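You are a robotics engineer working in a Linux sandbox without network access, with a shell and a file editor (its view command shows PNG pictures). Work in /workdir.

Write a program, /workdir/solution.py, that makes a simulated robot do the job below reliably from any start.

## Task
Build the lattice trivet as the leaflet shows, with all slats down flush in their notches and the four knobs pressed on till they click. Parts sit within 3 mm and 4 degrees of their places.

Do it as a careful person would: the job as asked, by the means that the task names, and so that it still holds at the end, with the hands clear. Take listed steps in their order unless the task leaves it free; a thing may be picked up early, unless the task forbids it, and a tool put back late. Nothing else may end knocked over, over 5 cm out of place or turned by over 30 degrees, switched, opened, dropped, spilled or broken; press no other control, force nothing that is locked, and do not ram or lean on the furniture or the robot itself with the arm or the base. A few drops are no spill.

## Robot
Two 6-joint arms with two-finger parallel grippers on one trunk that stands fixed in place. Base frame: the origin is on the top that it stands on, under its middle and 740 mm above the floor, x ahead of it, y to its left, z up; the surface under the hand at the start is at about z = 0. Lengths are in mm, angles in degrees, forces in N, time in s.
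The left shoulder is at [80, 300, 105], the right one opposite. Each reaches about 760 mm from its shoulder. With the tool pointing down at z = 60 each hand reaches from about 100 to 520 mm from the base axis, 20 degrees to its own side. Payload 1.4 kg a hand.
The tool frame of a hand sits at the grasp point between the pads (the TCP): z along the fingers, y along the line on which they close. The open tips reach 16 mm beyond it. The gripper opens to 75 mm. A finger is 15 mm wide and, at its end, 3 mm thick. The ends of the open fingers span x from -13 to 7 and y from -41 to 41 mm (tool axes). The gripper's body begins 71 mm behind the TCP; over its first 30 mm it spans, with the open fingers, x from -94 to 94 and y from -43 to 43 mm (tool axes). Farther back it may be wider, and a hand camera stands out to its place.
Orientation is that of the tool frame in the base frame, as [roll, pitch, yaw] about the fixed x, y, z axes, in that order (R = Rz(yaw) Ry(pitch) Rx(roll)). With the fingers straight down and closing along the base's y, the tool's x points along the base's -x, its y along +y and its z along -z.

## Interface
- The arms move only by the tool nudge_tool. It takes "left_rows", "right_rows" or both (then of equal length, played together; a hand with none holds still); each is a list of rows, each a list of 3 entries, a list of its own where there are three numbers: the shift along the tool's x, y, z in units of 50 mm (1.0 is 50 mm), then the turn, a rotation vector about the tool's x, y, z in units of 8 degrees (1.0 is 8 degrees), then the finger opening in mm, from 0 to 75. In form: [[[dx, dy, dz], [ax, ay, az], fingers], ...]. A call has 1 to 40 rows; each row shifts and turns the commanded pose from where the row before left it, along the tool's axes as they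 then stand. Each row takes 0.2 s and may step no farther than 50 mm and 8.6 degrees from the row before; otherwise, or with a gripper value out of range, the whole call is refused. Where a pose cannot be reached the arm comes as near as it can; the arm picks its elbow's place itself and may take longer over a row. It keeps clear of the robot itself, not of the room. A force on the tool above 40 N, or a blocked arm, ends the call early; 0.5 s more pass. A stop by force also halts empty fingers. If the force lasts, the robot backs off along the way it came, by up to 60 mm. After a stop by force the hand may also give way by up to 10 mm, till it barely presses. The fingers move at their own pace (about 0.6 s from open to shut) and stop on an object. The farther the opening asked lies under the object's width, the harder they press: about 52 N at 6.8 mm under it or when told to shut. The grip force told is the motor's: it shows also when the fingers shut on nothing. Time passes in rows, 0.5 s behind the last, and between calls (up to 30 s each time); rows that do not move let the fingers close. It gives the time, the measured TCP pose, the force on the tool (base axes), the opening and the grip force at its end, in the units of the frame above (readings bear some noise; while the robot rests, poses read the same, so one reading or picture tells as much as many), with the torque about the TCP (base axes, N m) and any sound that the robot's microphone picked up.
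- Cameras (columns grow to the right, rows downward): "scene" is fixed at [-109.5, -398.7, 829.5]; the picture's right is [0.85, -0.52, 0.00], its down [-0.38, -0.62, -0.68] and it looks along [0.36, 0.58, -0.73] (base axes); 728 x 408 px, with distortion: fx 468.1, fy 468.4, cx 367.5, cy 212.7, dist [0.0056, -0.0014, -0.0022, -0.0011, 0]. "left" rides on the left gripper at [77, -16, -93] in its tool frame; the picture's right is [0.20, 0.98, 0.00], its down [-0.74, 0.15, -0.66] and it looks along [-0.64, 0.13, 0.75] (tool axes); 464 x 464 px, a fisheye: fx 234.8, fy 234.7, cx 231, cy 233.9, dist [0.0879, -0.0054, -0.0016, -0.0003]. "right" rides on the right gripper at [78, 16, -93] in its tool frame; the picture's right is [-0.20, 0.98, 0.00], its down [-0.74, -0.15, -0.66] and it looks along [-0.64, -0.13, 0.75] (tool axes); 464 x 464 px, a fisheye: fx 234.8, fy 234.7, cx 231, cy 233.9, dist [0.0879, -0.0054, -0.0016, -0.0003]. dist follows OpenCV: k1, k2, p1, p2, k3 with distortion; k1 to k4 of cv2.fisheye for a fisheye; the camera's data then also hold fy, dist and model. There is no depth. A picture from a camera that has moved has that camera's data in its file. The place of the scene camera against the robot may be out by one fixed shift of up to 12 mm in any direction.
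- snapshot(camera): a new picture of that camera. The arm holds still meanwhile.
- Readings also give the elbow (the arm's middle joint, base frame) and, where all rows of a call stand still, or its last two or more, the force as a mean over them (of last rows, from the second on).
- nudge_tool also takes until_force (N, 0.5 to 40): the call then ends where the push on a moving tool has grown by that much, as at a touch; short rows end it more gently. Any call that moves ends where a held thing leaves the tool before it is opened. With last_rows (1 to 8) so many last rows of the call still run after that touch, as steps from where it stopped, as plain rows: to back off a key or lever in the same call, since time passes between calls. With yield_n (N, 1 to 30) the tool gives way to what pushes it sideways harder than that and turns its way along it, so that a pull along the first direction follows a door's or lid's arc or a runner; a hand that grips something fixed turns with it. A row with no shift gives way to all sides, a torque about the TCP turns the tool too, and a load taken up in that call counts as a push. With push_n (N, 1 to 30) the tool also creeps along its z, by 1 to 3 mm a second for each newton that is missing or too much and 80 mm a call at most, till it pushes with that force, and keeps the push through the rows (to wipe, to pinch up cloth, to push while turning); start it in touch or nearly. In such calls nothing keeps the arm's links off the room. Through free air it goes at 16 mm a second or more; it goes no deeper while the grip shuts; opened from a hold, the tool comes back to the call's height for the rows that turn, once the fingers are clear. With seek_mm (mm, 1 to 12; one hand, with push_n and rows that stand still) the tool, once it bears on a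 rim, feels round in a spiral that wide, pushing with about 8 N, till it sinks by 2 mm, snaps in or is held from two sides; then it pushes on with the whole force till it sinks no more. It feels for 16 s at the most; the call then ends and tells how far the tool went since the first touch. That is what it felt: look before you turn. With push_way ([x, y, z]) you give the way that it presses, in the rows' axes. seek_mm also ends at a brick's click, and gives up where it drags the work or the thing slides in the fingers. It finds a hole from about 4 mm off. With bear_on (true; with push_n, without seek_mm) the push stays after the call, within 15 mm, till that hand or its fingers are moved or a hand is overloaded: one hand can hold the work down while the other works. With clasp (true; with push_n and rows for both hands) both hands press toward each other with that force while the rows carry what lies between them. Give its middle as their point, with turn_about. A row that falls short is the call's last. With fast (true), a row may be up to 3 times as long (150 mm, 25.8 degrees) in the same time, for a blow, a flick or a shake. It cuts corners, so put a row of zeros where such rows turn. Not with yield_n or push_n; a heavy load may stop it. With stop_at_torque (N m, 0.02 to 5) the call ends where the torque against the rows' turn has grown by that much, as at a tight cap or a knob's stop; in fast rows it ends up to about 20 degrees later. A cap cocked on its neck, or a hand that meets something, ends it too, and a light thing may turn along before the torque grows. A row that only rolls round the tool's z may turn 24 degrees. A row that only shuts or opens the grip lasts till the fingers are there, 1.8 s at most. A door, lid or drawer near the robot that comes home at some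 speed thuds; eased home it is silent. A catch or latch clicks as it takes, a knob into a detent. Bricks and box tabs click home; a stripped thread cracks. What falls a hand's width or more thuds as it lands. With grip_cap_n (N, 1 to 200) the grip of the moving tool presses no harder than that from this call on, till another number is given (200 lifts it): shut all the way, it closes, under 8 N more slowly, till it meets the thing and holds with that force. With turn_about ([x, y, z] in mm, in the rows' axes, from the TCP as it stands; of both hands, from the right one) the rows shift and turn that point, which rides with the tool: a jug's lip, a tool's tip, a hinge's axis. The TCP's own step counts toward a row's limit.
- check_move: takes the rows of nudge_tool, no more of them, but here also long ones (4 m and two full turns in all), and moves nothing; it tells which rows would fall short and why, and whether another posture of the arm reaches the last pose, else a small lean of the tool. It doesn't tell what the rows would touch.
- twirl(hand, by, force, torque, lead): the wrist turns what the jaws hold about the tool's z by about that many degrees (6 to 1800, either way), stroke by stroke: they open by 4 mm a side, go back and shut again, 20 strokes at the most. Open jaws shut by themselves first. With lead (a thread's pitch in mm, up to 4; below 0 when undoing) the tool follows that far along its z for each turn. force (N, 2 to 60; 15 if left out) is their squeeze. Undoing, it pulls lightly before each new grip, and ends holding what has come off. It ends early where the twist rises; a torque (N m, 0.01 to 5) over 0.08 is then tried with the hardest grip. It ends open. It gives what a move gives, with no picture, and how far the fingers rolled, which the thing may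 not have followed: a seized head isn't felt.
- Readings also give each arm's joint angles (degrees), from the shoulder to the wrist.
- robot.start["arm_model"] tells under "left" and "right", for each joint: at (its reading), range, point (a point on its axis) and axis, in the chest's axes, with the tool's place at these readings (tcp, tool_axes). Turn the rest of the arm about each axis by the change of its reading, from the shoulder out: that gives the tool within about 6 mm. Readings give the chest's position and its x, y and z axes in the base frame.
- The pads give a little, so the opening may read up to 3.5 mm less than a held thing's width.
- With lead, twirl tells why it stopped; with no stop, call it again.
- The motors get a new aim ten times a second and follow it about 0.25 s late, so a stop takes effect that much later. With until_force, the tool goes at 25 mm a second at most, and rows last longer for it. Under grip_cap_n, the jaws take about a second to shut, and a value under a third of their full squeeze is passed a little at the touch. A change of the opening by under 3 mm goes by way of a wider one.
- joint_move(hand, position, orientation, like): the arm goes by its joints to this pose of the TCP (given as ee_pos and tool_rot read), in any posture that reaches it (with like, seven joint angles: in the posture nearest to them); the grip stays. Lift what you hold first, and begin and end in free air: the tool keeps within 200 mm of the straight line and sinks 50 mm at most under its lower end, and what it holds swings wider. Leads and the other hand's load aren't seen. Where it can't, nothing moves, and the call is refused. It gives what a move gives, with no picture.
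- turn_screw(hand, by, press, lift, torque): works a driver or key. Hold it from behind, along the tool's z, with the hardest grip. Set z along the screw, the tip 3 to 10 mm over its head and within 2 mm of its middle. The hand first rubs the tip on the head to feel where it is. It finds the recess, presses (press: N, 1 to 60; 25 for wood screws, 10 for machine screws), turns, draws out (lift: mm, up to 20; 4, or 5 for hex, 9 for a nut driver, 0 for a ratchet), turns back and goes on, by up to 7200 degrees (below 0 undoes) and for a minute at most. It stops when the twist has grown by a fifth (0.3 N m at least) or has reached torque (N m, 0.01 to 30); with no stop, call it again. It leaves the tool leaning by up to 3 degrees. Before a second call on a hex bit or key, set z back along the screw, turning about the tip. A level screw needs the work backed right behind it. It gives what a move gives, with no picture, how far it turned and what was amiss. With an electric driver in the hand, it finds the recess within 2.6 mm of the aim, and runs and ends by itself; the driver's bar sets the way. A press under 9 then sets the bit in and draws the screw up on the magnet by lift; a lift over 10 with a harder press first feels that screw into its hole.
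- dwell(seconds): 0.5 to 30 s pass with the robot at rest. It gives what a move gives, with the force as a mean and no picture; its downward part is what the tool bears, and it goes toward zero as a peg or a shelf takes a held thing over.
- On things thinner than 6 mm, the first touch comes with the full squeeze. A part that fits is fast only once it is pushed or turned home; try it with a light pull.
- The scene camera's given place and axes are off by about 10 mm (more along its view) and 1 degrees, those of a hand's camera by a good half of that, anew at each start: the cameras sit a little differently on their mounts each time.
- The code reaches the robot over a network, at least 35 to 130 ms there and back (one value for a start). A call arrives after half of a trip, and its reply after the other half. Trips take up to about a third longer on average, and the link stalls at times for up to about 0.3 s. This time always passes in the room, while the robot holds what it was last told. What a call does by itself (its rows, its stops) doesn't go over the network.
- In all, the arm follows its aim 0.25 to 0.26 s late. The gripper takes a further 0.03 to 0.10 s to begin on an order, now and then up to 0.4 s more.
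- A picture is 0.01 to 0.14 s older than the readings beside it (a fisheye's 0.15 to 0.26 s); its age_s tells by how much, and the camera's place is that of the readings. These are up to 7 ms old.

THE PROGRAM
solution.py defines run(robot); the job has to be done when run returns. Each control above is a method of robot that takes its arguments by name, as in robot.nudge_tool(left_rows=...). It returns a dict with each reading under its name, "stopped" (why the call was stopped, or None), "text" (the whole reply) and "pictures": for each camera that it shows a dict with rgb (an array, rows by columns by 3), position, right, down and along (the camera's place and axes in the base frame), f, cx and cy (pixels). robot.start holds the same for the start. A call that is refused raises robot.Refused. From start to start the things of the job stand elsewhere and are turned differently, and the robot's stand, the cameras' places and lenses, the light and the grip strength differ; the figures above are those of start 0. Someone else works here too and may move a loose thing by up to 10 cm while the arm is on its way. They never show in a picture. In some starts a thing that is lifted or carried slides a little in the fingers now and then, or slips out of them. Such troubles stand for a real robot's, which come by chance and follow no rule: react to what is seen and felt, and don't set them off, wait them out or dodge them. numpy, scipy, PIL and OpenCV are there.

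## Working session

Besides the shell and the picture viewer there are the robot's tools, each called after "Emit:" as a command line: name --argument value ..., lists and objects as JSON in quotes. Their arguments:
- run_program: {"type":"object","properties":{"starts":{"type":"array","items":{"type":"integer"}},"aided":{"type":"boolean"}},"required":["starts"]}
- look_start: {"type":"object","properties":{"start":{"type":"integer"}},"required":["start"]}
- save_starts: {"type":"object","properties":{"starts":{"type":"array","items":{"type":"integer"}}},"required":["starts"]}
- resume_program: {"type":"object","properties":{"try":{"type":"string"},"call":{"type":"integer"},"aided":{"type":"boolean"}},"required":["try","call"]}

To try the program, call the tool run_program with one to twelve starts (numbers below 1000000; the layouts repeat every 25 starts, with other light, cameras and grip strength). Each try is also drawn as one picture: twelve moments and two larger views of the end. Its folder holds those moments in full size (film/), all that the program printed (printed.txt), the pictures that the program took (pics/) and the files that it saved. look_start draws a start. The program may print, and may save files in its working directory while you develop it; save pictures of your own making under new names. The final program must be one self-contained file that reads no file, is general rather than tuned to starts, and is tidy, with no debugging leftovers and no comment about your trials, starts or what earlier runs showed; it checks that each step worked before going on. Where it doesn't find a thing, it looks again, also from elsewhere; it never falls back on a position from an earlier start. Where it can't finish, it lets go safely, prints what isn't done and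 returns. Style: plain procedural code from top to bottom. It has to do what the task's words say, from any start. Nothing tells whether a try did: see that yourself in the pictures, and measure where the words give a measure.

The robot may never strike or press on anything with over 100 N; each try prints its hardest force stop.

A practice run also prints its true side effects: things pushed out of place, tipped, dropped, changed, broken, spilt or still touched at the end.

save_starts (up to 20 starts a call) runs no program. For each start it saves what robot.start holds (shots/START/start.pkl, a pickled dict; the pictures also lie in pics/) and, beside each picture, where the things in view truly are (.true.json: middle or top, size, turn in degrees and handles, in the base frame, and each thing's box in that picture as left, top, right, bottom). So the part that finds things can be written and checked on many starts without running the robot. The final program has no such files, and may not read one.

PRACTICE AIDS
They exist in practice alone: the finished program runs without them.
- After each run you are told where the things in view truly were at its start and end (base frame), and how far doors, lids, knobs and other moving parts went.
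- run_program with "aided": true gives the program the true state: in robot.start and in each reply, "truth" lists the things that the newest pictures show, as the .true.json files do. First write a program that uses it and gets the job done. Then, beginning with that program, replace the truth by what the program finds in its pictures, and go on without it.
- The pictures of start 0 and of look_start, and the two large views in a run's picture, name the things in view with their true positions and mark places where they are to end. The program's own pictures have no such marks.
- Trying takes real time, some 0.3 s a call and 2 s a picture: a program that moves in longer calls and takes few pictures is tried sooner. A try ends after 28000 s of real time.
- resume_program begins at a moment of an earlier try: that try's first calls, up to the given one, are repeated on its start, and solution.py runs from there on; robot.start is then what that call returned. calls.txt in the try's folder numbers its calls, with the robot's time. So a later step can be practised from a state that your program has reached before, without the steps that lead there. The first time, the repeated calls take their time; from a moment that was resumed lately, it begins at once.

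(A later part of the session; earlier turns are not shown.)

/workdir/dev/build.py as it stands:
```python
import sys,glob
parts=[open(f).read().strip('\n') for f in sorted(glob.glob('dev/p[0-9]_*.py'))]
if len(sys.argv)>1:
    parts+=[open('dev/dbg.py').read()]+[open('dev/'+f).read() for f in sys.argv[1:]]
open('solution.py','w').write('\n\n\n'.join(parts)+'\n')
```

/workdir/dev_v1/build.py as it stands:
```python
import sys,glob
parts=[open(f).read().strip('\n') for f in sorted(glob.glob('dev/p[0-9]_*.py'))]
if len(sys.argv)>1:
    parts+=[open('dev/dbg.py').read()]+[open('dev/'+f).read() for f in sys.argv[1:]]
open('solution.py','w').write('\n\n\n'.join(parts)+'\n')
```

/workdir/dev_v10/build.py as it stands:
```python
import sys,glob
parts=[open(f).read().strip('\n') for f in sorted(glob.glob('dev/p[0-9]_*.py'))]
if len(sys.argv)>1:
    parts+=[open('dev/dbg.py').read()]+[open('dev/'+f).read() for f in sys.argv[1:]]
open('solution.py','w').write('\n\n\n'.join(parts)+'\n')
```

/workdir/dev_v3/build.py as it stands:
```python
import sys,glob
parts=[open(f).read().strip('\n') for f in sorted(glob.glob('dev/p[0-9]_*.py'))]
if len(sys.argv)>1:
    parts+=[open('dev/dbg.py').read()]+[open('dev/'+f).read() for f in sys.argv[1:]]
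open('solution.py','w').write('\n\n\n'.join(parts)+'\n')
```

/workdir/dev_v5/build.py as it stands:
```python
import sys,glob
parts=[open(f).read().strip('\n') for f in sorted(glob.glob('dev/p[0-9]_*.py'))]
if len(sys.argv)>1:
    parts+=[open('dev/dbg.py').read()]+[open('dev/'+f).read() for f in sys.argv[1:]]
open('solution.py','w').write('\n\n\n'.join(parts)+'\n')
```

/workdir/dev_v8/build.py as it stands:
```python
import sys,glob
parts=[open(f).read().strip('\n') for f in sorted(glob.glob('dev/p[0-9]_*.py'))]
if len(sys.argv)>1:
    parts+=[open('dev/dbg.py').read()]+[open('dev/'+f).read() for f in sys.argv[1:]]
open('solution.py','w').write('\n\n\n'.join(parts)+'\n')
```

```bash
cd /workdir; export OMP_NUM_THREADS=1 OPENBLAS_NUM_THREADS=1; python3 dev/build.py; wc solution.py; sed -n 1,520p solution.py
```

```text
 1861 11715 88621 solution.py
"""Builds the lattice trivet: four long slats, three pale and two red short slats, four corner knobs.

Lengths are in mm and angles in degrees. A pose is a 4 x 4 matrix; most helpers also take stacks of them.
A slat's own x runs along it, and the origin of every part lies under its middle.
"""
from contextlib import suppress
from functools import cache
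from itertools import islice, pairwise, permutations

import cv2
import numpy as np
from numpy.linalg import inv, norm
from scipy.optimize import least_squares
from scipy.spatial import KDTree
from scipy.spatial.transform import Rotation

FRAME_LENGTH, FRAME_WIDTH, RAIL_WIDTH, RAIL_HEIGHT = 250, 200, 18, 28
SLAT_WIDTH, SLAT_HEIGHT, NOTCH_WIDTH, CHAMFER = 12, 20, 12.8, 1.2
SEAT_HEIGHT, PIN_HEIGHT, KNOB_HEIGHT = 8, 8, 22
KNOB_AXES, KNOB_MIDDLE = np.array([10.7, 10.7, 13.1]), np.array([0., 0, 9])
LONG_SLOTS = np.array([-54., -18, 18, 54])
SHORT_SLOTS = np.array([-76., -38, 0, 38, 76])
PINS = np.array([[114., 91], [114, -91], [-114, -91], [-114, 91]])
END_RAIL, SIDE_RAIL = (FRAME_LENGTH - RAIL_WIDTH) / 2, (FRAME_WIDTH - RAIL_WIDTH) / 2
LENGTH = {'long': 250, 'pale': 200, 'red': 200, 'knob': 22}
COUNT = {'long': 4, 'pale': 3, 'red': 2, 'knob': 4}
LEAFLET_WIDTH, LEAFLET_HEIGHT, LEAFLET_DEPTH, LEAFLET_LEAN = 420, 297, 190, 27


class Trouble(Exception):
    """A step did not work out."""


class Lost(Trouble):
    """A thing is not where it was seen last."""


# ---------------------------------------------------------------- poses

def pose(shift=(0, 0, 0), turn=(0, 0, 0)):
    """The pose with this place and this rotation vector."""
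    shift, turn = np.asarray(shift, float), np.asarray(turn, float)
    T = np.zeros(np.broadcast_shapes(shift.shape, turn.shape)[:-1] + (4, 4))
    matrices = Rotation.from_rotvec(np.radians(turn.reshape(-1, 3))).as_matrix()
    T[..., :3, :3] = matrices.reshape(turn.shape[:-1] + (3, 3))
    T[..., :3, 3] = shift
    T[..., 3, 3] = 1
    return T


def pose_of_axes(position, axes):
    return pose(position, np.degrees(Rotation.from_matrix(np.transpose(axes)).as_rotvec()))


def level(x, y, yaw, z=0):
    return pose([x, y, z], [0, 0, yaw])


def yaw_of(T):
    return np.degrees(np.arctan2(T[..., 1, 0], T[..., 0, 0]))


def wrap(angle, period=360):
    return (angle + period / 2) % period - period / 2


def apply(T, points):
    return np.asarray(points, float) @ np.swapaxes(T[..., :3, :3], -1, -2) + T[..., None, :3, 3]


def gap(A, B=np.eye(4)):
    """The shift and the rotation vector that lead from pose B to pose A."""
    turn = A[..., :3, :3] @ np.swapaxes(B[..., :3, :3], -1, -2)
    vector = Rotation.from_matrix(turn.reshape(-1, 3, 3)).as_rotvec().reshape(turn.shape[:-1])
    return np.concatenate([A[..., :3, 3] - B[..., :3, 3], np.degrees(vector)], -1)


def grid(*axes):
    return np.stack(np.meshgrid(*axes, indexing='ij'), -1).reshape(-1, len(axes)).astype(float)


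DOWN = pose(turn=[0, 180, 0])
HALF_TURN = pose(turn=[0, 0, 180])


# ---------------------------------------------------------------- arm model

JOINTS = [0, 1, 3, 4, 5, 6]
HOME = np.array([0., 0, 90, 0, 90, 0])
FOLDED = np.array([0., -30, 75, 80, 90, 0])
TIP = 16
FINGER_Z = np.array([16., 8, -4, -12, -25, -50])
FINGER_THICKNESS = np.array([2.5, 4.1, 6.1, 7.8, 13.2, 23.6])
FINGER_FRONT = 7
FINGER_BACK = np.array([-3.9, -11.4, -21, -26, -35, -55])
CAMERA_PLACE = {'left': [77, -16, -93], 'right': [77, 16, -93]}
BASE_PLATE = np.array([[-38, -100, 0], [38, 100, 20]])
HAND_BALLS = np.array([[88., -22, -109, 24], [72, -20, -110, 28], [0, 57, -49, 15], [0, -57, -49, 15], [4, 45, -2, 10], [4, -45, -2, 10]])
UPPER_ARM_BALLS = np.array([[-14., 0, -7, 49], [6, 0, 35, 28], [-3, 0, 56, 31], [-4, 0, 100, 28], [-4, 0, 135, 27], [-4, 0, 170, 30]])


def make_arm(robot, name):
    """The arm's model, restated for the posture HOME, in which all its axes lie along those of the base."""
    start = robot.start
    model, chest = start['arm_model'][name], np.array(start['chest position'])
    given = {'home': np.array(model['at'])[JOINTS], 'point': np.array(model['point'])[JOINTS] + chest,
             'axis': np.array(model['axis'])[JOINTS], 'tool': pose_of_axes(model['tcp'] + chest, model['tool_axes'])}
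    moves = links(given, HOME)
    points, tool = apply(moves, given['point'][:, None])[:, 0], tool_pose(given, HOME)
    points[:, 1] = tool[1, 3] = points[0, 1]
    points[5, 2] = points[3, 2]
    arm = {'robot': robot, 'name': name, 'home': HOME, 'range': np.array(model['range'])[JOINTS] + [.4, -.4], 'point': points,
           'axis': np.round(moves[:, :3, :3] @ given['axis'][..., None])[..., 0], 'tool': pose(tool[:3, 3], [0, 90, 0]),
           'errors': np.zeros(9), 'shift': np.zeros(3), 'lag': np.array([[.5, .7, .9, .7, .7, .7]] * 2),
           'known': False, 'tours': 0, 'opening': 75, 'load': None, 'clicked': False, 'sent to': [], 'unlucky': []}
    take_reading(arm, start)
    arm['aim'] = arm['read']
    arm['goal'] = arm['q']
    arm['camera'] = arm['given camera'] = inv(arm['read']) @ given_camera(start['pictures'][name])
    return arm


def given_camera(picture):
    return pose_of_axes(picture['position'], [picture['right'], picture['down'], picture['along']])


def links(arm, q):
    """How each link has moved from the posture in which the model is given."""
    moves = pose(arm['point'], (q - arm['home'])[..., None] * arm['axis']) @ pose(-arm['point'])
    for i in range(1, 6):
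        moves[..., i, :, :] = moves[..., i - 1, :, :] @ moves[..., i, :, :]
    return moves


def tool_pose(arm, q):
    return links(arm, q)[..., 5, :, :] @ arm['tool']


def jacobian(arm, q):
    """How the tool shifts and turns for a degree of each joint."""
    moves = links(arm, q)
    tcp = (moves[..., 5, :, :] @ arm['tool'])[..., None, :3, 3]
    axes = (moves[..., :3, :3] @ arm['axis'][..., None])[..., 0]
    points = apply(moves, arm['point'][:, None])[..., 0, :]
    return np.swapaxes(np.concatenate([np.radians(np.cross(axes, tcp - points)), axes], -1), -1, -2)


def bearing(arm, point):
    offset = point[..., :2] - arm['point'][0, :2]
    return np.degrees(np.arctan2(offset[..., 1], offset[..., 0]))


def distance(arm, point):
    return norm(point[..., :2] - arm['point'][0, :2], axis=-1)


def solve(arm, T):
    """The joint angles for tool pose T, and by how many degrees they keep off their ends (below 0: out of reach).

    Points in the arm's upright plane are complex numbers: outwards and upwards.
    """
    foot, shoulder, elbow, bend = arm['point'][:4] @ [1, 0, 1j]
    upper, fore, hand = elbow - shoulder, bend - elbow, arm['point'][4, 0] - bend.real
    moved = T @ inv(arm['tool'])
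    wrist = apply(moved, arm['point'][3:4] + [hand, 0, 0])[..., 0, :]
    azimuth = bearing(arm, wrist)
    M = (pose(turn=-azimuth[..., None] * [0, 0, 1]) @ moved)[..., :3, :3]
    pitch, yaw = np.arctan2(-M[..., 2, 0], M[..., 0, 0]), np.arcsin(M[..., 1, 0].clip(-1, 1))
    span = foot.real + distance(arm, wrist) + 1j * wrist[..., 2] - hand * np.exp(-1j * pitch) - shoulder
    fold = np.arccos(np.clip((abs(span) ** 2 - abs(upper) ** 2 - abs(fore) ** 2) / 2 / abs(upper * fore), -1, 1))
    fold = fold - np.angle(upper / fore)
    lift = np.angle((upper + fore * np.exp(-1j * fold)) / span)
    turns = [np.radians(azimuth), lift, fold, pitch - lift - fold, yaw, np.arctan2(-M[..., 1, 2], M[..., 1, 1])]
    q = HOME + wrap(np.degrees(np.stack(turns, -1))) * arm['axis'].sum(1)
    low, high = arm['range'].T + arm['errors'][:6]
    spare = np.minimum(q - low, high - q).min(-1)
    return q, np.minimum(spare, (abs(upper) + abs(fore) - abs(span)) / 2)


def own_room(arm, q):
    """How far the hand keeps off its own upper arm. The robot reckons that with the fingers wide open."""
    moves, side = links(arm, q), [1, 1 if arm['name'] == 'left' else -1, 1]
    hand = apply(moves[..., 5, :, :] @ arm['tool'], HAND_BALLS[:, :3] * side)
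    upper = apply(moves[..., 1, :, :], arm['point'][1] + UPPER_ARM_BALLS[:, :3])
    apart = norm(hand[..., None, :] - upper[..., None, :, :], axis=-1)
    return (apart - HAND_BALLS[:, 3:] - UPPER_ARM_BALLS[:, 3]).min((-1, -2))


def joint_errors(arm, q, errors=None):
    """True minus read joint angles: a fixed offset each, and sag that grows with the lever."""
    errors = arm['errors'] if errors is None else errors
    lever = jacobian(arm, q)[..., 2, :] / 5
    return errors[:6] + np.r_[0, errors[6:], 0, 0] * lever


def displace(arm, change):
    """Moves the arm's model as a whole by a level change of pose."""
    shift, turn = apply(change, arm['point'])[0] - arm['point'][0], yaw_of(change) * arm['axis'][0, 2]
    arm['point'], arm['shift'] = arm['point'] + shift, arm['shift'] + shift
    arm['tool'], arm['aim'] = pose(shift) @ arm['tool'], pose(shift) @ arm['aim']
    arm['errors'][0] += turn
    arm['goal'][0] += turn


def take_reading(arm, reply):
    name = arm['name']
    turn = Rotation.from_euler('xyz', reply[name + '_tool_rot'], degrees=True)
    arm['read'] = pose(reply[name + '_ee_pos'] + arm['shift'], np.degrees(turn.as_rotvec()))
    arm['read q'] = solve(arm, arm['read'])[0]
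    arm['q'] = arm['read q'] + joint_errors(arm, arm['read q'])
    arm['pose'] = tool_pose(arm, arm['q'])
    arm['width'] = reply[name + '_grip_width']
    listen(arm, reply)


def listen(arm, reply):
    arm['clicked'] |= any(sound in str(reply.get('heard')) for sound in ('snap', 'click'))


def motor_angles(arm, q):
    return (q - joint_errors(arm, q - joint_errors(arm, q))).clip(*arm['range'].T)


def polar_pose(arm, azimuth, radius, height, roll=0, lean=0):
    """A tool pose given from the arm's own axis; a lean points the fingers outwards."""
    azimuth, radius, height, roll, lean = np.broadcast_arrays(azimuth, radius, height, roll, lean)
    nil = 0 * azimuth
    return (pose(arm['point'][0] * [1, 1, 0], np.stack([nil, nil, azimuth], -1))
            @ pose(np.stack([radius, nil, height], -1), np.stack([nil, -lean, nil], -1))
            @ pose(turn=np.stack([nil, nil, roll], -1)) @ DOWN)


# ---------------------------------------------------------------- shapes

def notched_bar(length, width, height, notches, floor):
    """Edges and solid boxes (low corner, high corner) of a bar along x whose notches open upwards."""
    half, lip = NOTCH_WIDTH / 2, height - CHAMFER
    outline = [(-length / 2, 0), (-length / 2, height)]
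    for x in notches:
        outline += [(x - half - CHAMFER, height), (x - half, lip), (x - half, floor),
                    (x + half, floor), (x + half, lip), (x + half + CHAMFER, height)]
    outline += [(length / 2, height), (length / 2, 0)]
    edges = []
    for (x0, z0), (x1, z1) in zip(outline, outline[1:] + outline[:1]):
        edges += [[[x0, y, z0], [x1, y, z1]] for y in (-width / 2, width / 2)]
        edges += [[[x0, -width / 2, z0], [x0, width / 2, z0]]] * (z0 != lip)
    teeth = zip([-length / 2, *(notches + half)], [*(notches - half), length / 2])
    boxes = [[[a, -width / 2, 0], [b, width / 2, height]] for a, b in teeth]
    return {'edges': np.array(edges), 'boxes': np.array(boxes + [[[-length / 2, -width / 2, 0], [length / 2, width / 2, floor]]])}


def placed(shape, T):
    """The shape at pose T, which turns it by right angles only."""
    return {'edges': apply(T, shape['edges']), 'boxes': np.sort(apply(T, shape['boxes']), axis=1)}


def joined(shapes):
    return {key: np.concatenate([shape[key] for shape in shapes]) for key in ('edges', 'boxes')}


def lying(roll):
    """Where a slat that has fallen over by this roll truly is, from the pose that it would have standing there."""
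    middle = (SLAT_WIDTH if roll % 180 else SLAT_HEIGHT) / 2
    return (pose([0, 0, middle], [roll, 0, 0]) @ pose([0, 0, -SLAT_HEIGHT / 2])).round()


def frame_shape():
    side = notched_bar(FRAME_LENGTH, RAIL_WIDTH, RAIL_HEIGHT, SHORT_SLOTS, SEAT_HEIGHT)
    end = notched_bar(FRAME_WIDTH - 2 * RAIL_WIDTH, RAIL_WIDTH, RAIL_HEIGHT, LONG_SLOTS, SEAT_HEIGHT)
    return joined([placed(side, level(0, y, 0)) for y in (SIDE_RAIL, -SIDE_RAIL)]
                  + [placed(end, level(x, 0, 90)) for x in (END_RAIL, -END_RAIL)])


def finger_lines(opening, side):
    """The front outer edge and the back inner edge of a finger, in the tool's axes."""
    front = np.column_stack([0 * FINGER_Z + FINGER_FRONT, side * (opening / 2 + FINGER_THICKNESS), FINGER_Z])
    return front, np.column_stack([FINGER_BACK, 0 * FINGER_Z + side * opening / 2, FINGER_Z])


def finger_shape(opening):
    lines = [line for side in (-1, 1) for line in finger_lines(opening, side)]
    edges = [[a, b] for line in lines for a, b in zip(line[:4], line[1:5])]
    return {'edges': np.array(edges), 'boxes': np.zeros((0, 2, 3))}


FRAME = frame_shape()
SHORT_SLAT = placed(notched_bar(LENGTH['pale'], SLAT_WIDTH, SLAT_HEIGHT, LONG_SLOTS, SLAT_HEIGHT / 2),
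                    pose([0, 0, SLAT_HEIGHT], [180, 0, 0]))
SHAPES = {'long': notched_bar(LENGTH['long'], SLAT_WIDTH, SLAT_HEIGHT, SHORT_SLOTS, SLAT_HEIGHT / 2),
          'pale': SHORT_SLAT, 'red': SHORT_SLAT}


def edge_points(edges, spacing):
    """Points along the edges, with the direction of the edge at each."""
    points, ways = [], []
    for a, b in edges:
        length = norm(b - a)
        count = int((length - 2) / spacing) + 1 if length > 3 else 0
        points += [a + (b - a) * (1 + (i + .5) / count * (length - 2)) / length for i in range(count)]
        ways += [(b - a) / length] * count
    return np.array(points), np.array(ways)


def hidden(points, eye, boxes):
    sight = (eye - points + 1e-9)[:, None]
    a, b = (boxes[:, 0] + .15 - points[:, None]) / sight, (boxes[:, 1] - .15 - points[:, None]) / sight
    enter, leave = np.minimum(a, b).max(2), np.maximum(a, b).min(2)
    return ((leave > enter) & (leave > 0) & (enter < 1)).any(1)


# ---------------------------------------------------------------- pictures

# log(red / green) and log(blue / green) against those of the table, and the spread of the first
COLOURS = {'table': (0, 0, .07), 'knob': (.08, .25, .07), 'pale': (.23, -.1, .06),
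           'frame': (.41, -.27, .08), 'long': (.37, .07, .08), 'red': (.82, -.02, .16)}
CHANNEL = {name: i for i, name in enumerate(COLOURS)}


def project(view, points):
    """Pixels of points given in the camera's axes."""
    k = view['dist']
    if view['model'] == 'fisheye':
        radius = norm(points[..., :2], axis=-1, keepdims=True) + 1e-9
        angle = np.minimum(np.arctan2(radius, points[..., 2:]), 1.6)
        flat = points[..., :2] / radius * angle * np.polyval([*k[3::-1], 1], angle ** 2)
    else:
        flat = points[..., :2] / np.maximum(points[..., 2:], 1)
        square = np.minimum((flat ** 2).sum(-1, keepdims=True), 2)
        tangential = np.array([k[3], k[2]])
        flat = flat * (np.polyval([k[4], k[1], k[0], 1], square) + 2 * flat @ tangential[:, None]) + square * tangential
    return flat * [view['f'], view['fy']] + [view['cx'], view['cy']]


def look_up(image, pixels):
    flat = pixels.reshape(-1, 2).astype(np.float32)
    rows = np.resize(flat, (len(flat) // 1024 + 1, 1024, 2))
    values = cv2.remap(image, rows, None, cv2.INTER_LINEAR, borderValue=0).reshape((-1,) + image.shape[2:])
    return values[:len(flat)].reshape(pixels.shape[:-1] + image.shape[2:])


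def blurred(image, sigma):
    return cv2.GaussianBlur(image.astype(np.float32), (0, 0), sigma)


def open_pixels(view, camera=None, opening=0):
    """1 where a picture shows the room, 0 at its rim and where it shows the camera's own hand."""
    mask = np.zeros(view['rgb'].shape[:2], np.uint8)
    mask[3:-3, 3:-3] = 1
    if camera is not None:
        rows, columns = np.indices(mask.shape)
        mask[np.hypot(columns - view['cx'], rows - view['cy']) > 1.1 * view['f']] = 0
        body = [[FINGER_FRONT, y * way, z] for z, way in ((-46, 1), (-250, -1)) for y in range(-90, 91, 10)]
        outlines = [np.round(project(view, apply(inv(camera), body))).astype(np.int32)]
        for side in (-1, 1):
            corners = np.vstack([*finger_lines(opening, side), [[FINGER_FRONT, side * opening / 2, TIP]]])
            outlines.append(cv2.convexHull(np.round(project(view, apply(inv(camera), corners))).astype(np.int32)))
        for outline in outlines:
            cv2.fillPoly(mask, [outline], 0)
            cv2.polylines(mask, [outline], True, 0, 5)
    return mask.astype(np.float32)


def colour_classes(view):
    """For each pixel, how well it matches each of COLOURS, and how much brighter it is than the table.

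    Glare bleaches a pale slat or a knob to the table's hue, but it stays brighter than what lies on both sides of it.
    """
    light = np.log(blurred(view['rgb'], .6) + 4)
    hue = light[..., ::2] - light[..., 1:2]
    table = (view['open'] > 0) & (hue[..., 0] < .2) & (hue[..., 1] < -.1) & (light[..., 1] > 3.5)
    if table.sum() < 200:
        return np.zeros(hue.shape[:2] + (len(COLOURS),), np.float32), light[..., 1] * 0
    table &= hue[..., 1] < np.percentile(hue[table][:, 1], 15) + .1
    hue = hue - np.median(hue[table], 0)
    misses = [(((hue - middle) / [across, .1]) ** 2).sum(-1) / 2 for *middle, across in COLOURS.values()]
    match = np.exp(-np.stack(misses, -1)) * view['open'][..., None]
    bright = light[..., 1] - np.median(light[..., 1][table])
    ridge = cv2.morphologyEx(light[..., 2], cv2.MORPH_TOPHAT, np.ones((33, 33)))
    red = view['rgb'][..., 0]
    bleached = (ridge > .1) & ((bright > .2) & ((hue[..., 0] > .08) | (red > 215)) | (red > 248))
    classes = match / (match.sum(-1, keepdims=True) + .02)
    classes[bleached] += classes[bleached, :1] * [-1, 1, 1, 0, 0, 0]
    return classes.astype(np.float32), bright


def pixels_and_normals(view, T, points, ways):
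    pixels = project(view, apply(T, points))
    along = project(view, apply(T, points + ways)) - pixels
    length = norm(along, axis=-1, keepdims=True) + 1e-9
    return pixels, along[..., ::-1] * [-1, 1] / length, length[..., 0]


def nearest_edges(image, pixels, normals, reach):
    """How far along each normal the best colour edge lies, and how strong it is."""
    offsets = np.arange(-reach - 1, reach + 1.01, .5)
    profile = look_up(image, pixels[:, None] + normals[:, None] * offsets[:, None])
    slope = norm(profile[:, 2:] - profile[:, :-2], axis=2)
    before, here, after = slope[:, :-2], slope[:, 1:-1], slope[:, 2:]
    offsets = offsets[2:-2]
    peaks = here * (here >= before) * (here >= after)
    best = np.arange(len(pixels)), np.argmax(peaks * np.exp(-(offsets / reach) ** 2), 1)
    fine = (before[best] - after[best]) / (before[best] - 2 * here[best] + after[best] - 1e-9)
    return offsets[best[1]] + np.clip(fine, -2, 2) / 4, peaks[best]


def crowded(pixels, normals):
    """Which points of an outline have another edge running so close by that the picture can't tell the two apart."""
    away, near = KDTree(pixels).query(pixels, 8)
    across, alike = (abs((vectors * normals[:, None]).sum(-1)) for vectors in (pixels[near] - pixels[:, None], normals[near]))
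    return ((away < 7) & (across > np.maximum(.5, away / 4)) & (across < 4) & (alike > .9)).any(1)


def fit_outline(view, outline, T, spread, reaches=(4, 3, 2, 1.5, 1.5)):
    """Draws an outline onto the picture's edges, starting at pose T in the camera's axes.

    outline(eye) gives the points that are in sight and their directions. spread tells how far the pose may be off
    along and about its own axes. Returns the pose and how many points, and which share of them, lie on an edge.
    """
    image, change = blurred(view['rgb'], .6), np.zeros(6)
    for reach in reaches:
        now = T @ pose(change[:3], change[3:])
        points, ways = outline(inv(now)[:3, 3])
        pixels, normals, length = pixels_and_normals(view, now, points, ways)
        usable = (look_up(view['open'], pixels) > .99) & (length > .2)
        if usable.sum() < 8:
            return now, 0, 0
        points, pixels, normals = points[usable], pixels[usable], normals[usable]
        offsets, strength = nearest_edges(image, pixels, normals, reach)
        weights = np.clip((strength - 4) / 16, 0, 1) * np.where(crowded(pixels, normals), .02, 1)
        probes = change + np.eye(6) * .01
        moved = project(view, apply(T @ pose(probes[:, :3], probes[:, 3:]), points))
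        J, step = ((moved - pixels) * normals).sum(-1).T / .01, np.zeros(6)
        prior = np.diag(1 / np.square(spread))
        for _ in range(6):
            trust = weights / (1 + ((J @ step - offsets) / (reach / 4)) ** 2)
            step = np.linalg.solve((J.T * trust) @ J + prior, (J.T * trust) @ offsets - prior @ change)
        change = change + step
    hits = (abs(J @ step - offsets) < .7) & (strength > 5.6)
    return T @ pose(change[:3], change[3:]), hits.sum(), hits.mean()


def outline_of(shape, cover=None, spacing=2):
    """The outline of a shape for fit_outline; cover is a further shape that hides parts of it."""
    points, ways = edge_points(shape['edges'], spacing)
    boxes = joined([shape, cover])['boxes'] if cover else shape['boxes']

    @cache
    def in_sight(*eye):
        seen = ~hidden(points, np.array(eye), boxes)
        return points[seen], ways[seen]
    return lambda eye: in_sight(*np.round(eye / 2) * 2)


def knob_outline(eye):
    """The outline of a knob for fit_outline: that of an ellipsoid whose foot is cut off."""
    sight = (eye - KNOB_MIDDLE) / KNOB_AXES
    ahead, sine = sight / norm(sight), min(1 / norm(sight), .9)
    across = np.cross(ahead, [0, 1, 0]) / norm(np.cross(ahead, [0, 1, 0]))
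    angles = np.linspace(0, 2 * np.pi, 72, endpoint=False)[:, None]
    spokes = np.cos(angles) * across + np.sin(angles) * np.cross(ahead, across)
    points = KNOB_MIDDLE + KNOB_AXES * (spokes * np.sqrt(1 - sine ** 2) + ahead * sine)
    ways, there = np.cross(ahead, spokes) * KNOB_AXES, points[:, 2] > .5
    return points[there], ways[there] / norm(ways[there], axis=1, keepdims=True)


def part_outline(kind, roll=0, cover=None):
    return knob_outline if kind == 'knob' else outline_of(placed(SHAPES[kind], lying(roll)), cover)


def best_on_edges(view, outline, poses):
    """The one of these poses at which an outline lies best on the picture's edges."""
    points, ways = outline(inv(poses).mean(0)[:3, 3])
    shown = np.flatnonzero(look_up(view['open'], project(view, apply(poses.mean(0), points))) > .99)
    some = np.random.default_rng(0).permutation(shown)[:160]
    pixels, normals, _ = pixels_and_normals(view, poses, points[some], ways[some])
    image = blurred(np.log(view['rgb'] + 8.), 1)
    steps = norm(look_up(image, pixels + 1.5 * normals) - look_up(image, pixels - 1.5 * normals), axis=-1)
    return poses[np.argmax((np.sqrt(steps) * look_up(view['open'], pixels)).sum(1))]


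def locate(view, outline, T, changes, spread):
    """fit_outline from T, or from one of these changes to it if that does clearly better."""
    other = best_on_edges(view, outline, T @ pose(changes[:, :3], changes[:, 3:]))
    first, second = fit_outline(view, outline, T, spread), fit_outline(view, outline, other, spread)
    return second if second[1] > 1.04 * first[1] else first


def search(score, spread, rounds=15, count=300):
    """The six numbers that score best, found by drawing ever closer around the best of each round."""
    random = np.random.default_rng(0)
    mean, cover = np.zeros(6), np.diag(np.square(spread, dtype=float))
    for done in range(rounds):
        draws = random.multivariate_normal(mean, cover, count)
        best = draws[np.argsort(-score(draws, done / rounds))[:count // 10]]
        cover = .7 * (best - mean).T @ (best - mean) / len(best) + .3 * cover
        mean = best.mean(0)
    return mean


def camera_on_hand(arm, views):
    """Where the hand's camera truly sits, from the open fingers, which stay put while the room goes by."""
    view = dict(views[0], rgb=np.mean([view['rgb'] for view in views], 0))
    view['open'] = open_pixels(view)
    outline = outline_of(finger_shape(75), spacing=1)
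    shifts = grid(np.arange(-20, 21, 1.3), np.arange(-13, 14, 1.3), np.arange(-22, 21, 2))
    T = best_on_edges(view, outline_of(finger_shape(75), spacing=4), inv(arm['given camera']) @ pose(shifts))
    T, _, share = fit_outline(view, outline, T, [5, 5, 5, .6, .6, .6], (3, 2, 2, 1.5, 1.5))
    return inv(T), share


# ---------------------------------------------------------------- moving

def rows_for(arm, aims):
    steps = gap(inv(np.concatenate([[arm['aim']], aims[:-1]])) @ aims).round(5)
    return [[list(step[:3] / 50), list(step[3:] / 8), float(arm['opening'])] for step in steps]


def send(arm, angles):
    """Plays a row for each set of motor angles, or several where one would be too long."""
    angles = np.array([solve(arm, arm['aim'])[0], *angles])
```

```bash
cd /workdir; sed -n 520,945p solution.py
```

```text
    angles = np.array([solve(arm, arm['aim'])[0], *angles])
    steps = gap(tool_pose(arm, angles[1:]), tool_pose(arm, angles[:-1]))
    pieces = np.maximum(norm(steps[:, :3], axis=1) // 47, norm(steps[:, 3:], axis=1) // 8.2).astype(int) + 1
    aims = tool_pose(arm, np.vstack([np.linspace(a, b, count + 1)[1:] for (a, b), count in zip(pairwise(angles), pieces)]))
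    rows = rows_for(arm, aims)
    for first in range(0, len(rows), 40):
        reply = arm['robot'].nudge_tool(**{arm['name'] + '_rows': rows[first:first + 40]})
        arm['aim'] = aims[first:first + 40][-1]
        take_reading(arm, reply)
        if reply['stopped'] or 'out of reach' in reply['text']:
            arm['goal'] = arm['q']
            anchor(arm)
            raise Trouble('the move was cut short: %s' % (reply['stopped'] or 'out of reach'))
    return reply


def anchor(arm):
    """Rows are relative, so their errors add up: this ties the robot's aim to the arm's goal again."""
    angles = motor_angles(arm, arm['goal'])
    arm['aim'] = tool_pose(arm, angles)
    with suppress(arm['robot'].Refused):
        take_reading(arm, arm['robot'].joint_move(
            hand=arm['name'], position=list(arm['aim'][:3, 3] - arm['shift']), like=list(np.insert(angles, 2, 0)),
            orientation=list(Rotation.from_matrix(arm['aim'][:3, :3]).as_euler('xyz', degrees=True))))


def follow(arm, path, free=True):
    """Runs through true joint angles, leading each joint by the lag that its friction causes.

    A move through free air also teaches how large that lag is.
    """
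    path = np.array(path)
    steps = np.diff(path, axis=0, prepend=[arm['goal']])
    way = np.clip(steps / .04, -1, 1)
    angles = motor_angles(arm, path)
    led = (angles + way * np.where(way > 0, arm['lag'][0], arm['lag'][1])).clip(*arm['range'].T)
    arm['goal'] = path[-1]
    reply = send(arm, [*led, led[-1], led[-1], led[-1], angles[-1]])
    if free:
        short = (angles[-1] - arm['read q']) * way[-1] * (abs(steps[-4:].sum(0)) > .6)
        lesson = np.interp(short, [-2, -.7, .7, 2], [-1.2, -.25, .25, 1.2])
        arm['lag'] = np.clip(arm['lag'] + lesson * [way[-1] > 0, way[-1] < 0], -2.5, 3.5)
    return reply


def swing(arm, a, b):
    """Joint angles for the rows of a move from a to b by the joints, if possible with the height changing evenly.

    A load goes in an arch, so that it clears everything even if it slides in the fingers on the way.
    """
    poses = tool_pose(arm, np.linspace(a, b, 12))
    steps = gap(poses[1:], poses[:-1])
    length = 11 * max(norm(steps[:, :3], axis=1).max(), 5.7 * norm(steps[:, 3:], axis=1).max())
    count = int(length / 40) + 5
    pace = np.minimum(1, np.minimum(np.arange(1, count + 1) / 3, np.arange(count, 0, -1) / 5))
    parts = np.cumsum(pace) / pace.sum()
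    path = a + parts[:, None] * (b - a)
    between, even = tool_pose(arm, path), np.interp(parts, [0, 1], poses[[0, -1], 2, 3])
    for top in (120, 110, 100, 0) if arm['load'] else (0,):
        between[:, 2, 3] = even + np.minimum(top - even, .4 * length * np.minimum(parts, 1 - parts)).clip(0)
        arched, spare = solve(arm, between)
        if spare.min() >= 0 and abs(arched - path).max() < 20:
            return arched
    return path


def straight(arm, poses, pace=8, slack=1):
    """Joint angles for the rows of straight moves through tool poses, which may lie out of reach by slack."""
    between = []
    for begin, end in pairwise(poses):
        way = gap(end, begin)
        parts = np.linspace(0, 1, int(max(norm(way[:3]) / pace, norm(way[3:]) / 3, 2)) + 2)[1:, None] * way
        between.append(pose(parts[:, :3] + begin[:3, 3], parts[:, 3:]) @ pose(turn=gap(begin)[3:]))
    path, spare = solve(arm, np.concatenate(between))
    if spare.min() < -slack:
        raise Trouble('a pose is out of reach')
    return path


def move(arm, poses, pace=8, free=True, slack=1):
    return follow(arm, straight(arm, [tool_pose(arm, arm['goal']), *poses], pace, slack), free)


def run_up(arm, T):
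    """Arrives at tool pose T from above with every joint sliding, which stick and slip spoil least."""
    path = straight(arm, [tool_pose(arm, arm['goal']), T], 12)
    q = path[-1]
    J = jacobian(arm, q)
    ways = grid([1], [1], *[[-1, 1]] * 4) * [1.1, 1.1 + 6 / abs(J[2, 1]), 1.1, 1.1, 1.1, 1.1]
    moved = ways @ J.T
    tight = (4 - own_room(arm, np.array([q - 1.7 * ways, q + .6 * ways])).min(0)).clip(0)
    way = ways[np.argmin(norm(moved[:, :2], axis=1) + 2 * norm(moved[:, 3:], axis=1) + moved[:, 2] / 2 + 3 * tight)]
    back = path - np.linspace(0, 1, len(path))[:, None].clip(.6) * way
    follow(arm, [*back, *np.linspace(q - way, q, 5)[1:]])


def set_fingers(arm, opening):
    arm['opening'] = opening
    send(arm, [motor_angles(arm, arm['goal'])] * 3)


# ---------------------------------------------------------------- finding things

CELL, WORK_RADIUS = 2.5, 540
MAP = np.stack(np.meshgrid(np.arange(-100, 830, CELL), np.arange(-400, 800, CELL), 0, indexing='ij'), -1)[:, :, 0]
SHEET = pose(turn=[0, LEAFLET_LEAN, 0])
MAST_FOOT = np.array([[-50, -50, 0], [50, 50, 70]])
KNOB_BOX = np.array([[-11, -11, 0], [11, 11, KNOB_HEIGHT]])
LEAFLET_BOX = np.array([[0, -LEAFLET_WIDTH / 2, 0], [120, LEAFLET_WIDTH / 2, LEAFLET_HEIGHT]])


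def make_view(picture, arm=None):
    view = dict(picture, pose=given_camera(picture), arm=arm)
    if arm:
        view['opening'], view['read q'] = arm['width'], arm['read q']
    develop(view)
    return view


def develop(view):
    """Works out what depends on the calibration."""
    arm = view['arm']
    view['open'] = open_pixels(view, arm['camera'], view['opening']) if arm else open_pixels(view)
    view['classes'], view['bright'] = colour_classes(view)
    if arm:
        view['pose'] = camera_pose(view, arm['errors'])


def camera_pose(view, errors):
    arm = view['arm']
    return tool_pose(arm, view['read q'] + joint_errors(arm, view['read q'], errors)) @ arm['camera']


def pixels_of(view, points):
    return project(view, apply(inv(view['pose']), points))


def find_leaflet(views):
    """The pose of the middle of the leaflet's lower edge, x pointing behind it: white inside its rim, not outside."""
    def rim(inset):
        half, top = LEAFLET_WIDTH / 2 - inset, LEAFLET_HEIGHT - inset
        return np.vstack([grid([0], np.linspace(-half, half, 9), [inset, top]),
                          grid([0], [-half, half], np.linspace(inset, top, 6)[1:-1])])

    def score(places, margin):
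        points = apply(SHEET, np.vstack([rim(margin), rim(-margin)]))
        sunk = points[:, 2] < 0
        points[sunk] = points[sunk] * [0, 1, 0] - [margin, 0, 0]
        points = apply(pose(places * [1, 1, 0], places * [0, 0, 1]), points)
        total = 0
        for view, white in zip(views, whites):
            inner, outer = np.split(look_up(blurred(white, margin / 8), pixels_of(view, points)), 2, 1)
            total = total + (inner - outer).sum(1)
        return total

    whites = [view['classes'][..., CHANNEL['knob']] * np.clip(view['bright'] * 4 + 1.2, 0, 1) for view in views]
    places = grid(np.arange(200, 760, 24), np.arange(-400, 700, 30), np.arange(-84, 85, 7))
    places = places[np.argsort(-score(places, 22))[:12]]
    places = (places[:, None] + grid(*[np.arange(-12, 13, 6)] * 2, np.arange(-4, 5, 2))).reshape(-1, 3)
    places = places[np.argmax(score(places, 10))] + grid(*[np.arange(-8, 9, 2)] * 2, np.arange(-3, 3.1, .75))
    return level(*places[np.argmax(score(places, 6))])


def add_to_map(cell, view, fresh=True):
    """Lays a view onto the map, which holds the colour classes as seen from above.

    A thing stands where its colour shows both low and high over the table. Steep views count most, and a fresh one
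    outweighs the older ones.
    """
    eye = view['pose'][:3, 3]
    weight = np.clip((eye[2] - SLAT_HEIGHT / 2) / norm(eye - MAP, axis=-1), 0, 1) ** 4
    seen = weight > 2e-3
    points, to_sheet = MAP[seen], inv(cell['leaflet'] @ SHEET)
    pixels = pixels_of(view, points + [[[0, 0, 6]], [[0, 0, 14]]])
    screens = [MAST_FOOT] + [BASE_PLATE + cell[name]['point'][0] * [1, 1, 0] for name in ('left', 'right')]
    screens += [KNOB_BOX + (cell['frame'] @ place)[:3, 3] for kind, place in cell['built'] if kind == 'knob']
    clear = look_up(view['open'], pixels).min(0) > .99
    clear[clear] = ~(hidden(points[clear], eye, np.array(screens) + [[-6], [6]]) | hidden(
        apply(to_sheet, points[clear]), (to_sheet @ view['pose'])[:3, 3], LEAFLET_BOX[None] + [[-6], [6]]))
    seen[seen], pixels = clear, pixels[:, clear]
    both = look_up(view['classes'], pixels)
    both[..., CHANNEL['knob']] *= np.clip(look_up(view['bright'], pixels) * 2 + 2.4, 0, 1)
    classes = both.min(0)
    classes[:, CHANNEL['table']] = both[..., CHANNEL['table']].max(0)
    new, old = weight[seen][:, None], cell['weight'][seen]
    if fresh:
        old = np.minimum(old, np.maximum(.03, .4 - 2 * new))
    cell['map'][seen] = (old * cell['map'][seen] + new * classes) / (old + new)
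    cell['weight'][seen] = old + new


def redraw_map(cell, views, keep):
    """Lays views onto the map; what it showed before keeps no more than this weight."""
    cell['weight'] = np.minimum(cell['weight'], keep)
    for view in views:
        add_to_map(cell, view, False)


def footprint(T, half_length, half_width):
    """The cells of the map inside a rectangle."""
    local = apply(inv(level(*T[:2, 3], yaw_of(T))), MAP)
    return (abs(local[..., 0]) < half_length) & (abs(local[..., 1]) < half_width)


def paint(cell, kind, T, there):
    """Notes on the map that a part has been put at pose T, or taken from there."""
    half = LENGTH[kind] / 2
    cell['map'][footprint(T, half + 6, 17 if kind == 'knob' else 14)] = np.eye(len(COLOURS))[CHANNEL['table']]
    if there:
        cells = footprint(T, half, half if kind == 'knob' else SLAT_WIDTH / 2)
        cell['map'][cells], cell['weight'][cells] = np.eye(len(COLOURS))[CHANNEL[kind]], .4


def best_matches(plane, template, size, yaws):
    """For each cell of a map, the best match of template(along, across) and its yaw."""
    offsets = np.arange(-(size // CELL), size // CELL + 1) * CELL
    x, y = np.meshgrid(offsets, offsets, indexing='ij')
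    best, best_yaw = np.full(plane.shape, -1.), np.zeros(plane.shape)
    for yaw in yaws:
        c, s = np.cos(np.radians(yaw)), np.sin(np.radians(yaw))
        kernel = template(abs(c * x + s * y), abs(c * y - s * x))
        match = cv2.filter2D(plane, -1, kernel / kernel.clip(0).sum(), borderType=cv2.BORDER_REPLICATE)
        best_yaw[match > best] = yaw
        best = np.maximum(best, match)
    return best, best_yaw


def find_frame(cell, turn=88, shift=2000):
    """Where the map shows the frame, which has turned and shifted by no more than this since it was seen last."""
    def rails(along, across):
        outward = np.maximum(along - END_RAIL, across - SIDE_RAIL)
        return 1.5 * (abs(outward) < 10) - .5 * (abs(outward) < 28)

    before = cell['frame']
    match, yaws = best_matches(cell['map'][..., CHANNEL['frame']], rails, 190, yaw_of(before) + np.arange(-turn, turn + 1, 4))
    best = np.unravel_index(np.argmax(match * footprint(before, shift, shift)), match.shape)
    return level(*MAP[best][:2], yaws[best])


def table_top(cell):
    """The cells of the map that lie well within the table's edges."""
    _, labels, stats, _ = cv2.connectedComponentsWithStats((cell['map'][..., CHANNEL['table']] > .7).astype(np.uint8))
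    bare = (labels > 0) & (stats[labels, cv2.CC_STAT_AREA] > 1500)
    top = np.zeros(bare.shape, np.uint8)
    if bare.any():
        cv2.fillConvexPoly(top, cv2.convexHull(cv2.findNonZero(bare.astype(np.uint8))), 1)
    return cv2.erode(top, np.ones((13, 13))) > 0


def in_work_area(cell, points, margin=0):
    return (norm(points - cell['frame'][:3, 3], axis=-1) < WORK_RADIUS - margin) & (points[..., 0] > margin)


def overlap(kind, A, B):
    """Whether two poses are too close together to be those of two parts."""
    a, b = apply(np.array([A, B]), grid(np.linspace(-.5, .5, 20) * LENGTH[kind], [0], [0]))[..., :2]
    return np.mean(norm(a[:, None] - b, axis=2).min(1) < 14) >= .25


def find_parts(cell, kind):
    """The loose parts of a kind that the map shows, the plainest first. One that was listed before may show faintly."""
    half = LENGTH[kind] / 2

    def slat(along, across):
        return 1.5 * (along < half) * (across < 6) - .5 * (along < half + 15) * (across < 16)

    def knob(along, across):
        return 1.15 * (np.hypot(along, across) < 9) - .15 * (np.hypot(along, across) < 30)

    plane = cell['map'][..., CHANNEL[kind]] - .3 * cell['map'][..., CHANNEL['table']]
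    if kind == 'long':
        aside = ~footprint(cell['frame'], FRAME_LENGTH / 2 + 25, FRAME_WIDTH / 2 + 25)
        plane = plane + .5 * cell['map'][..., CHANNEL['frame']] * aside
    plane[footprint(cell['frame'], FRAME_LENGTH / 2 + 3, FRAME_WIDTH / 2 + 3) | ~table_top(cell)] = -.3
    left, top, width, height = cv2.boundingRect((blurred(plane, 1) > .25).astype(np.uint8))
    window = np.s_[max(top - 8, 0):top + height + 8, max(left - 8, 0):left + width + 8]
    match, yaws = np.zeros((2,) + plane.shape)
    search_for = (knob, 30, [0]) if kind == 'knob' else (slat, half + 20, np.arange(0, 180, 2.5))
    match[window], yaws[window] = best_matches(plane[window], *search_for)
    match[blurred(cell['map'][..., CHANNEL['table']], 35 / CELL) < .2] = 0
    match[~in_work_area(cell, MAP) | footprint(cell['leaflet'] @ pose([90, 0, 0]), 102, LEAFLET_WIDTH / 2 + 15)] = 0
    for part in cell['parts']:
        near = footprint(part['pose'], 20, 8) & (part['kind'] == kind)
        match[near] = np.maximum(match[near], .35 + match[near] / 4)
    for dud in cell['duds']:
        match[footprint(dud, 25, 15)] = 0
    parts = []
    while match.max() > .4 and len(parts) < COUNT[kind] + 2:
        best = np.unravel_index(np.argmax(match), match.shape)
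        T = level(*MAP[best][:2], yaws[best])
        if not any(overlap(kind, T, part['pose']) for part in parts):
            parts.append({'kind': kind, 'pose': T, 'roll': 0, 'match': match[best]})
        match[footprint(T, half * .6 + 14, 16)] = 0
    return parts


def parts_left(cell):
    return {kind: count - sum(built == kind for built, _ in cell['built']) for kind, count in COUNT.items()}


def list_parts(cell):
    """Notes the loose parts that are left, of each kind no more than there can be."""
    cell['parts'] = [part for kind, count in parts_left(cell).items() if count for part in find_parts(cell, kind)[:count]]


def fit_colour(view, kind, T, spread, pivot):
    """Moves a pose in the camera's axes, along and about the pivot's axes, until the thing covers its colour."""
    eye = inv(T)[:3, 3]
    if kind == 'knob':
        rim = knob_outline(eye)[0] - KNOB_MIDDLE
        inside, outside = KNOB_MIDDLE + np.vstack([rim * .92, rim * .6]), KNOB_MIDDLE + np.vstack([rim * 1.08, rim * 1.3])
    else:
        boxes = (FRAME if kind == 'frame' else SHAPES[kind])['boxes']
        far, top = boxes[:, 1].max(0), boxes[:, 1, 2].max() - .5
        step = (4, 4) if kind == 'frame' else (2, 1.5)
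        points = grid(*[np.arange(-far[i] - 14.3, far[i] + 15, step[i]) for i in (0, 1)], [top])
        covered = hidden(eye + (points - eye) * eye[2] / (eye[2] - top), eye, boxes)
        inside = points[((points[:, None] > boxes[:, 0]) & (points[:, None] < boxes[:, 1])).all(2).any(1)]
        outside = points[~covered & ((abs(points[:, :2]) > far[:2] - RAIL_WIDTH - 15).any(1))]
    points, weights = apply(inv(pivot) @ T, np.vstack([inside, outside])), np.r_[[1] * len(inside), [-.5] * len(outside)]
    colour = 2 * view['classes'][..., CHANNEL[kind]] - view['open']
    planes = [blurred(colour, sigma) for sigma in (4, 2.5, 1.2)]
    some = np.random.default_rng(0).permutation(len(points))[:400]

    def score(draws, progress):
        moved = apply(pivot @ pose(draws[:, :3], draws[:, 3:]), points[some])
        return look_up(planes[int(progress * 3)], project(view, moved)) @ weights[some]
    change = search(score, spread, count=35 * np.count_nonzero(spread))
    return pivot @ pose(change[:3], change[3:]) @ inv(pivot) @ T


def fit_ends(view, kind, T):
    """Shifts a slat's pose in the camera's axes along the slat, until it ends where the bare table begins."""
    half, eye, middle = LENGTH[kind] / 2, inv(T)[:3, 3], SLAT_HEIGHT / 2
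    x, shifts = np.arange(-2 * half - 20, 2 * half + 20), np.arange(-half, half + 1)
    pixels = project(view, apply(T, grid(x, [-3, 0, 3], [middle]))).reshape(-1, 3, 2)
    classes, shown = look_up(view['classes'], pixels), look_up(view['open'], pixels).min(1)
    own, bare = classes[..., CHANNEL[kind]].max(1), classes[..., CHANNEL['table']].min(1)
    corners = grid([-half, half], [0, SLAT_HEIGHT])
    ends = eye[0] + (shifts[:, None] + corners[:, 0] - eye[0]) * (eye[2] - middle) / (eye[2] - corners[:, 1])
    covered = (x > ends.min(1, keepdims=True)) & (x < ends.max(1, keepdims=True))
    score = covered @ (shown * (.15 + .85 * own - 4 * bare)) - .1 * abs(shifts)
    return T @ pose([shifts[np.argmax(score)], 0, 0])


def colour_share(view, kind, T):
    """Which share of a thing's top shows its colour, and which share of that top is in the picture."""
    if kind == 'knob':
        points = (knob_outline(inv(T)[:3, 3])[0] + KNOB_MIDDLE) / 2
    else:
        boxes = (FRAME if kind == 'frame' else SHAPES[kind])['boxes']
        tops = boxes[boxes[:, 1, 2] == boxes[:, 1, 2].max()]
        points = np.vstack([low + (high - low) * grid(np.linspace(.15, .85, max(3, int(high[0] - low[0]) // 6)), [.3, .7], [1])
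                            for low, high in tops])
    pixels = project(view, apply(T, points))
    seen = look_up(view['open'], pixels)
    return look_up(view['classes'][..., CHANNEL[kind]], pixels).sum() / (seen.sum() + 1e-6), seen.mean()


def measure(view, kind, T, doubt, rolls):
    """A loose part as a picture shows it, or None if it isn't near T, which may be off by about doubt.

    Of the rolls by which a slat may have fallen over, the one holds whose outline fits best.
    Seen from above, a knob merges with its shadow, so that its size tells nothing: then it keeps the height of T.
    """
    def merit(roll):
        _, hits, share = fits[roll]
        return hits * (1.3 - .3 / max(share, .01)) - 10 * (roll != 0)

    T = inv(view['pose']) @ T
    if kind == 'knob':
        eye = inv(T)[:3, 3] - KNOB_MIDDLE
        spread = [10, 10, 4] if eye[2] < .68 * norm(eye) else [3, 3, .01]
        T = fit_colour(view, kind, T, [doubt, doubt, 0, 0, 0, 0], T)
        fits = {0: fit_outline(view, knob_outline, T, spread + [.001] * 3)}
    else:
        T = fit_ends(view, kind, fit_colour(view, kind, T, [0, doubt * .7, 0, 0, 0, doubt / 3], T))
        changes = grid(np.arange(-14, 15), np.arange(-3, 4), [-3, 0, 3], [0], [0], [0])
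        fits = {roll: locate(view, part_outline(kind, roll), T, changes, [3, 3, 2, .5, .5, 1]) for roll in rolls}
    roll = max(fits, key=merit)
    T, hits, share = fits[roll]
    colour, seen = colour_share(view, kind, T)
    least_share, least_colour = (.2, max(.65 - share, .15)) if kind == 'knob' else (.35, np.clip(1 - share, .25, .4))
    good = hits > 12 and share > least_share and colour > least_colour and seen > .15
    return {'kind': kind, 'pose': view['pose'] @ T, 'roll': roll} if good else None


def trivet_shape(cell):
    return joined([FRAME] + [placed(SHAPES[kind], place) for kind, place in cell['built'] if kind != 'knob'])


def frame_in(view, outline, guess):
    """The frame's pose in the camera's axes if a view shows it well, though it may be far off the guess."""
    T = inv(view['pose']) @ guess
    if look_up(view['open'], project(view, apply(T, FRAME['edges'][:, 0]))).mean() < .4:
        return None
    starts = T, fit_colour(view, 'frame', T, [8, 8, 8, 3, 3, 3], np.eye(4))
    T, hits, share = max((fit_outline(view, outline, start, [9, 9, 9, 3, 3, 3]) for start in starts), key=lambda fit: fit[2])
    return T if share > .6 and hits > 200 else None


def calibrate(cell, arm, views, frame, doubt):
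    """Fits the arm's joint errors to views of the frame, whose pose is known within doubt, and gives a better pose."""
    def misses(x):
        gaps = np.array([gap(camera_pose(view, x[:9]), frame @ level(*x[9:]) @ inv(T)) for view, T in seen]) * [1, 1, 1, 3, 3, 3]
        return np.r_[(gaps / (1 + gaps ** 2 / 4) ** .25).ravel(), (x[:9] - arm['errors']) / spread, x[9:] / doubt]

    outline, best = outline_of(trivet_shape(cell), spacing=3), np.r_[arm['errors'], 0, 0, 0]
    spread = np.array([1, 2, 2, 2, 2, 2, 1.5, 1.5, 1.5]) / (4 if arm['known'] else 1)
    for _ in range(2):
        seen = [(view, T) for view in views if (T := frame_in(view, outline, frame @ level(*best[9:]))) is not None]
        if len(seen) < (2 if doubt > 10 and not arm['known'] else 1):
            raise Lost('the %s camera does not show the frame' % arm['name'])
        best = least_squares(misses, best).x
        for view in views:
            view['pose'] = camera_pose(view, best[:9])
    angles = motor_angles(arm, arm['goal'])
    arm['errors'] = best[:9]
    arm['goal'] = angles + joint_errors(arm, angles)
    return frame @ level(*best[9:])


# ---------------------------------------------------------------- keeping clear

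def hand_points(arm, opening):
    """Points on the fingers, the gripper's body and the camera, in the tool's axes."""
```

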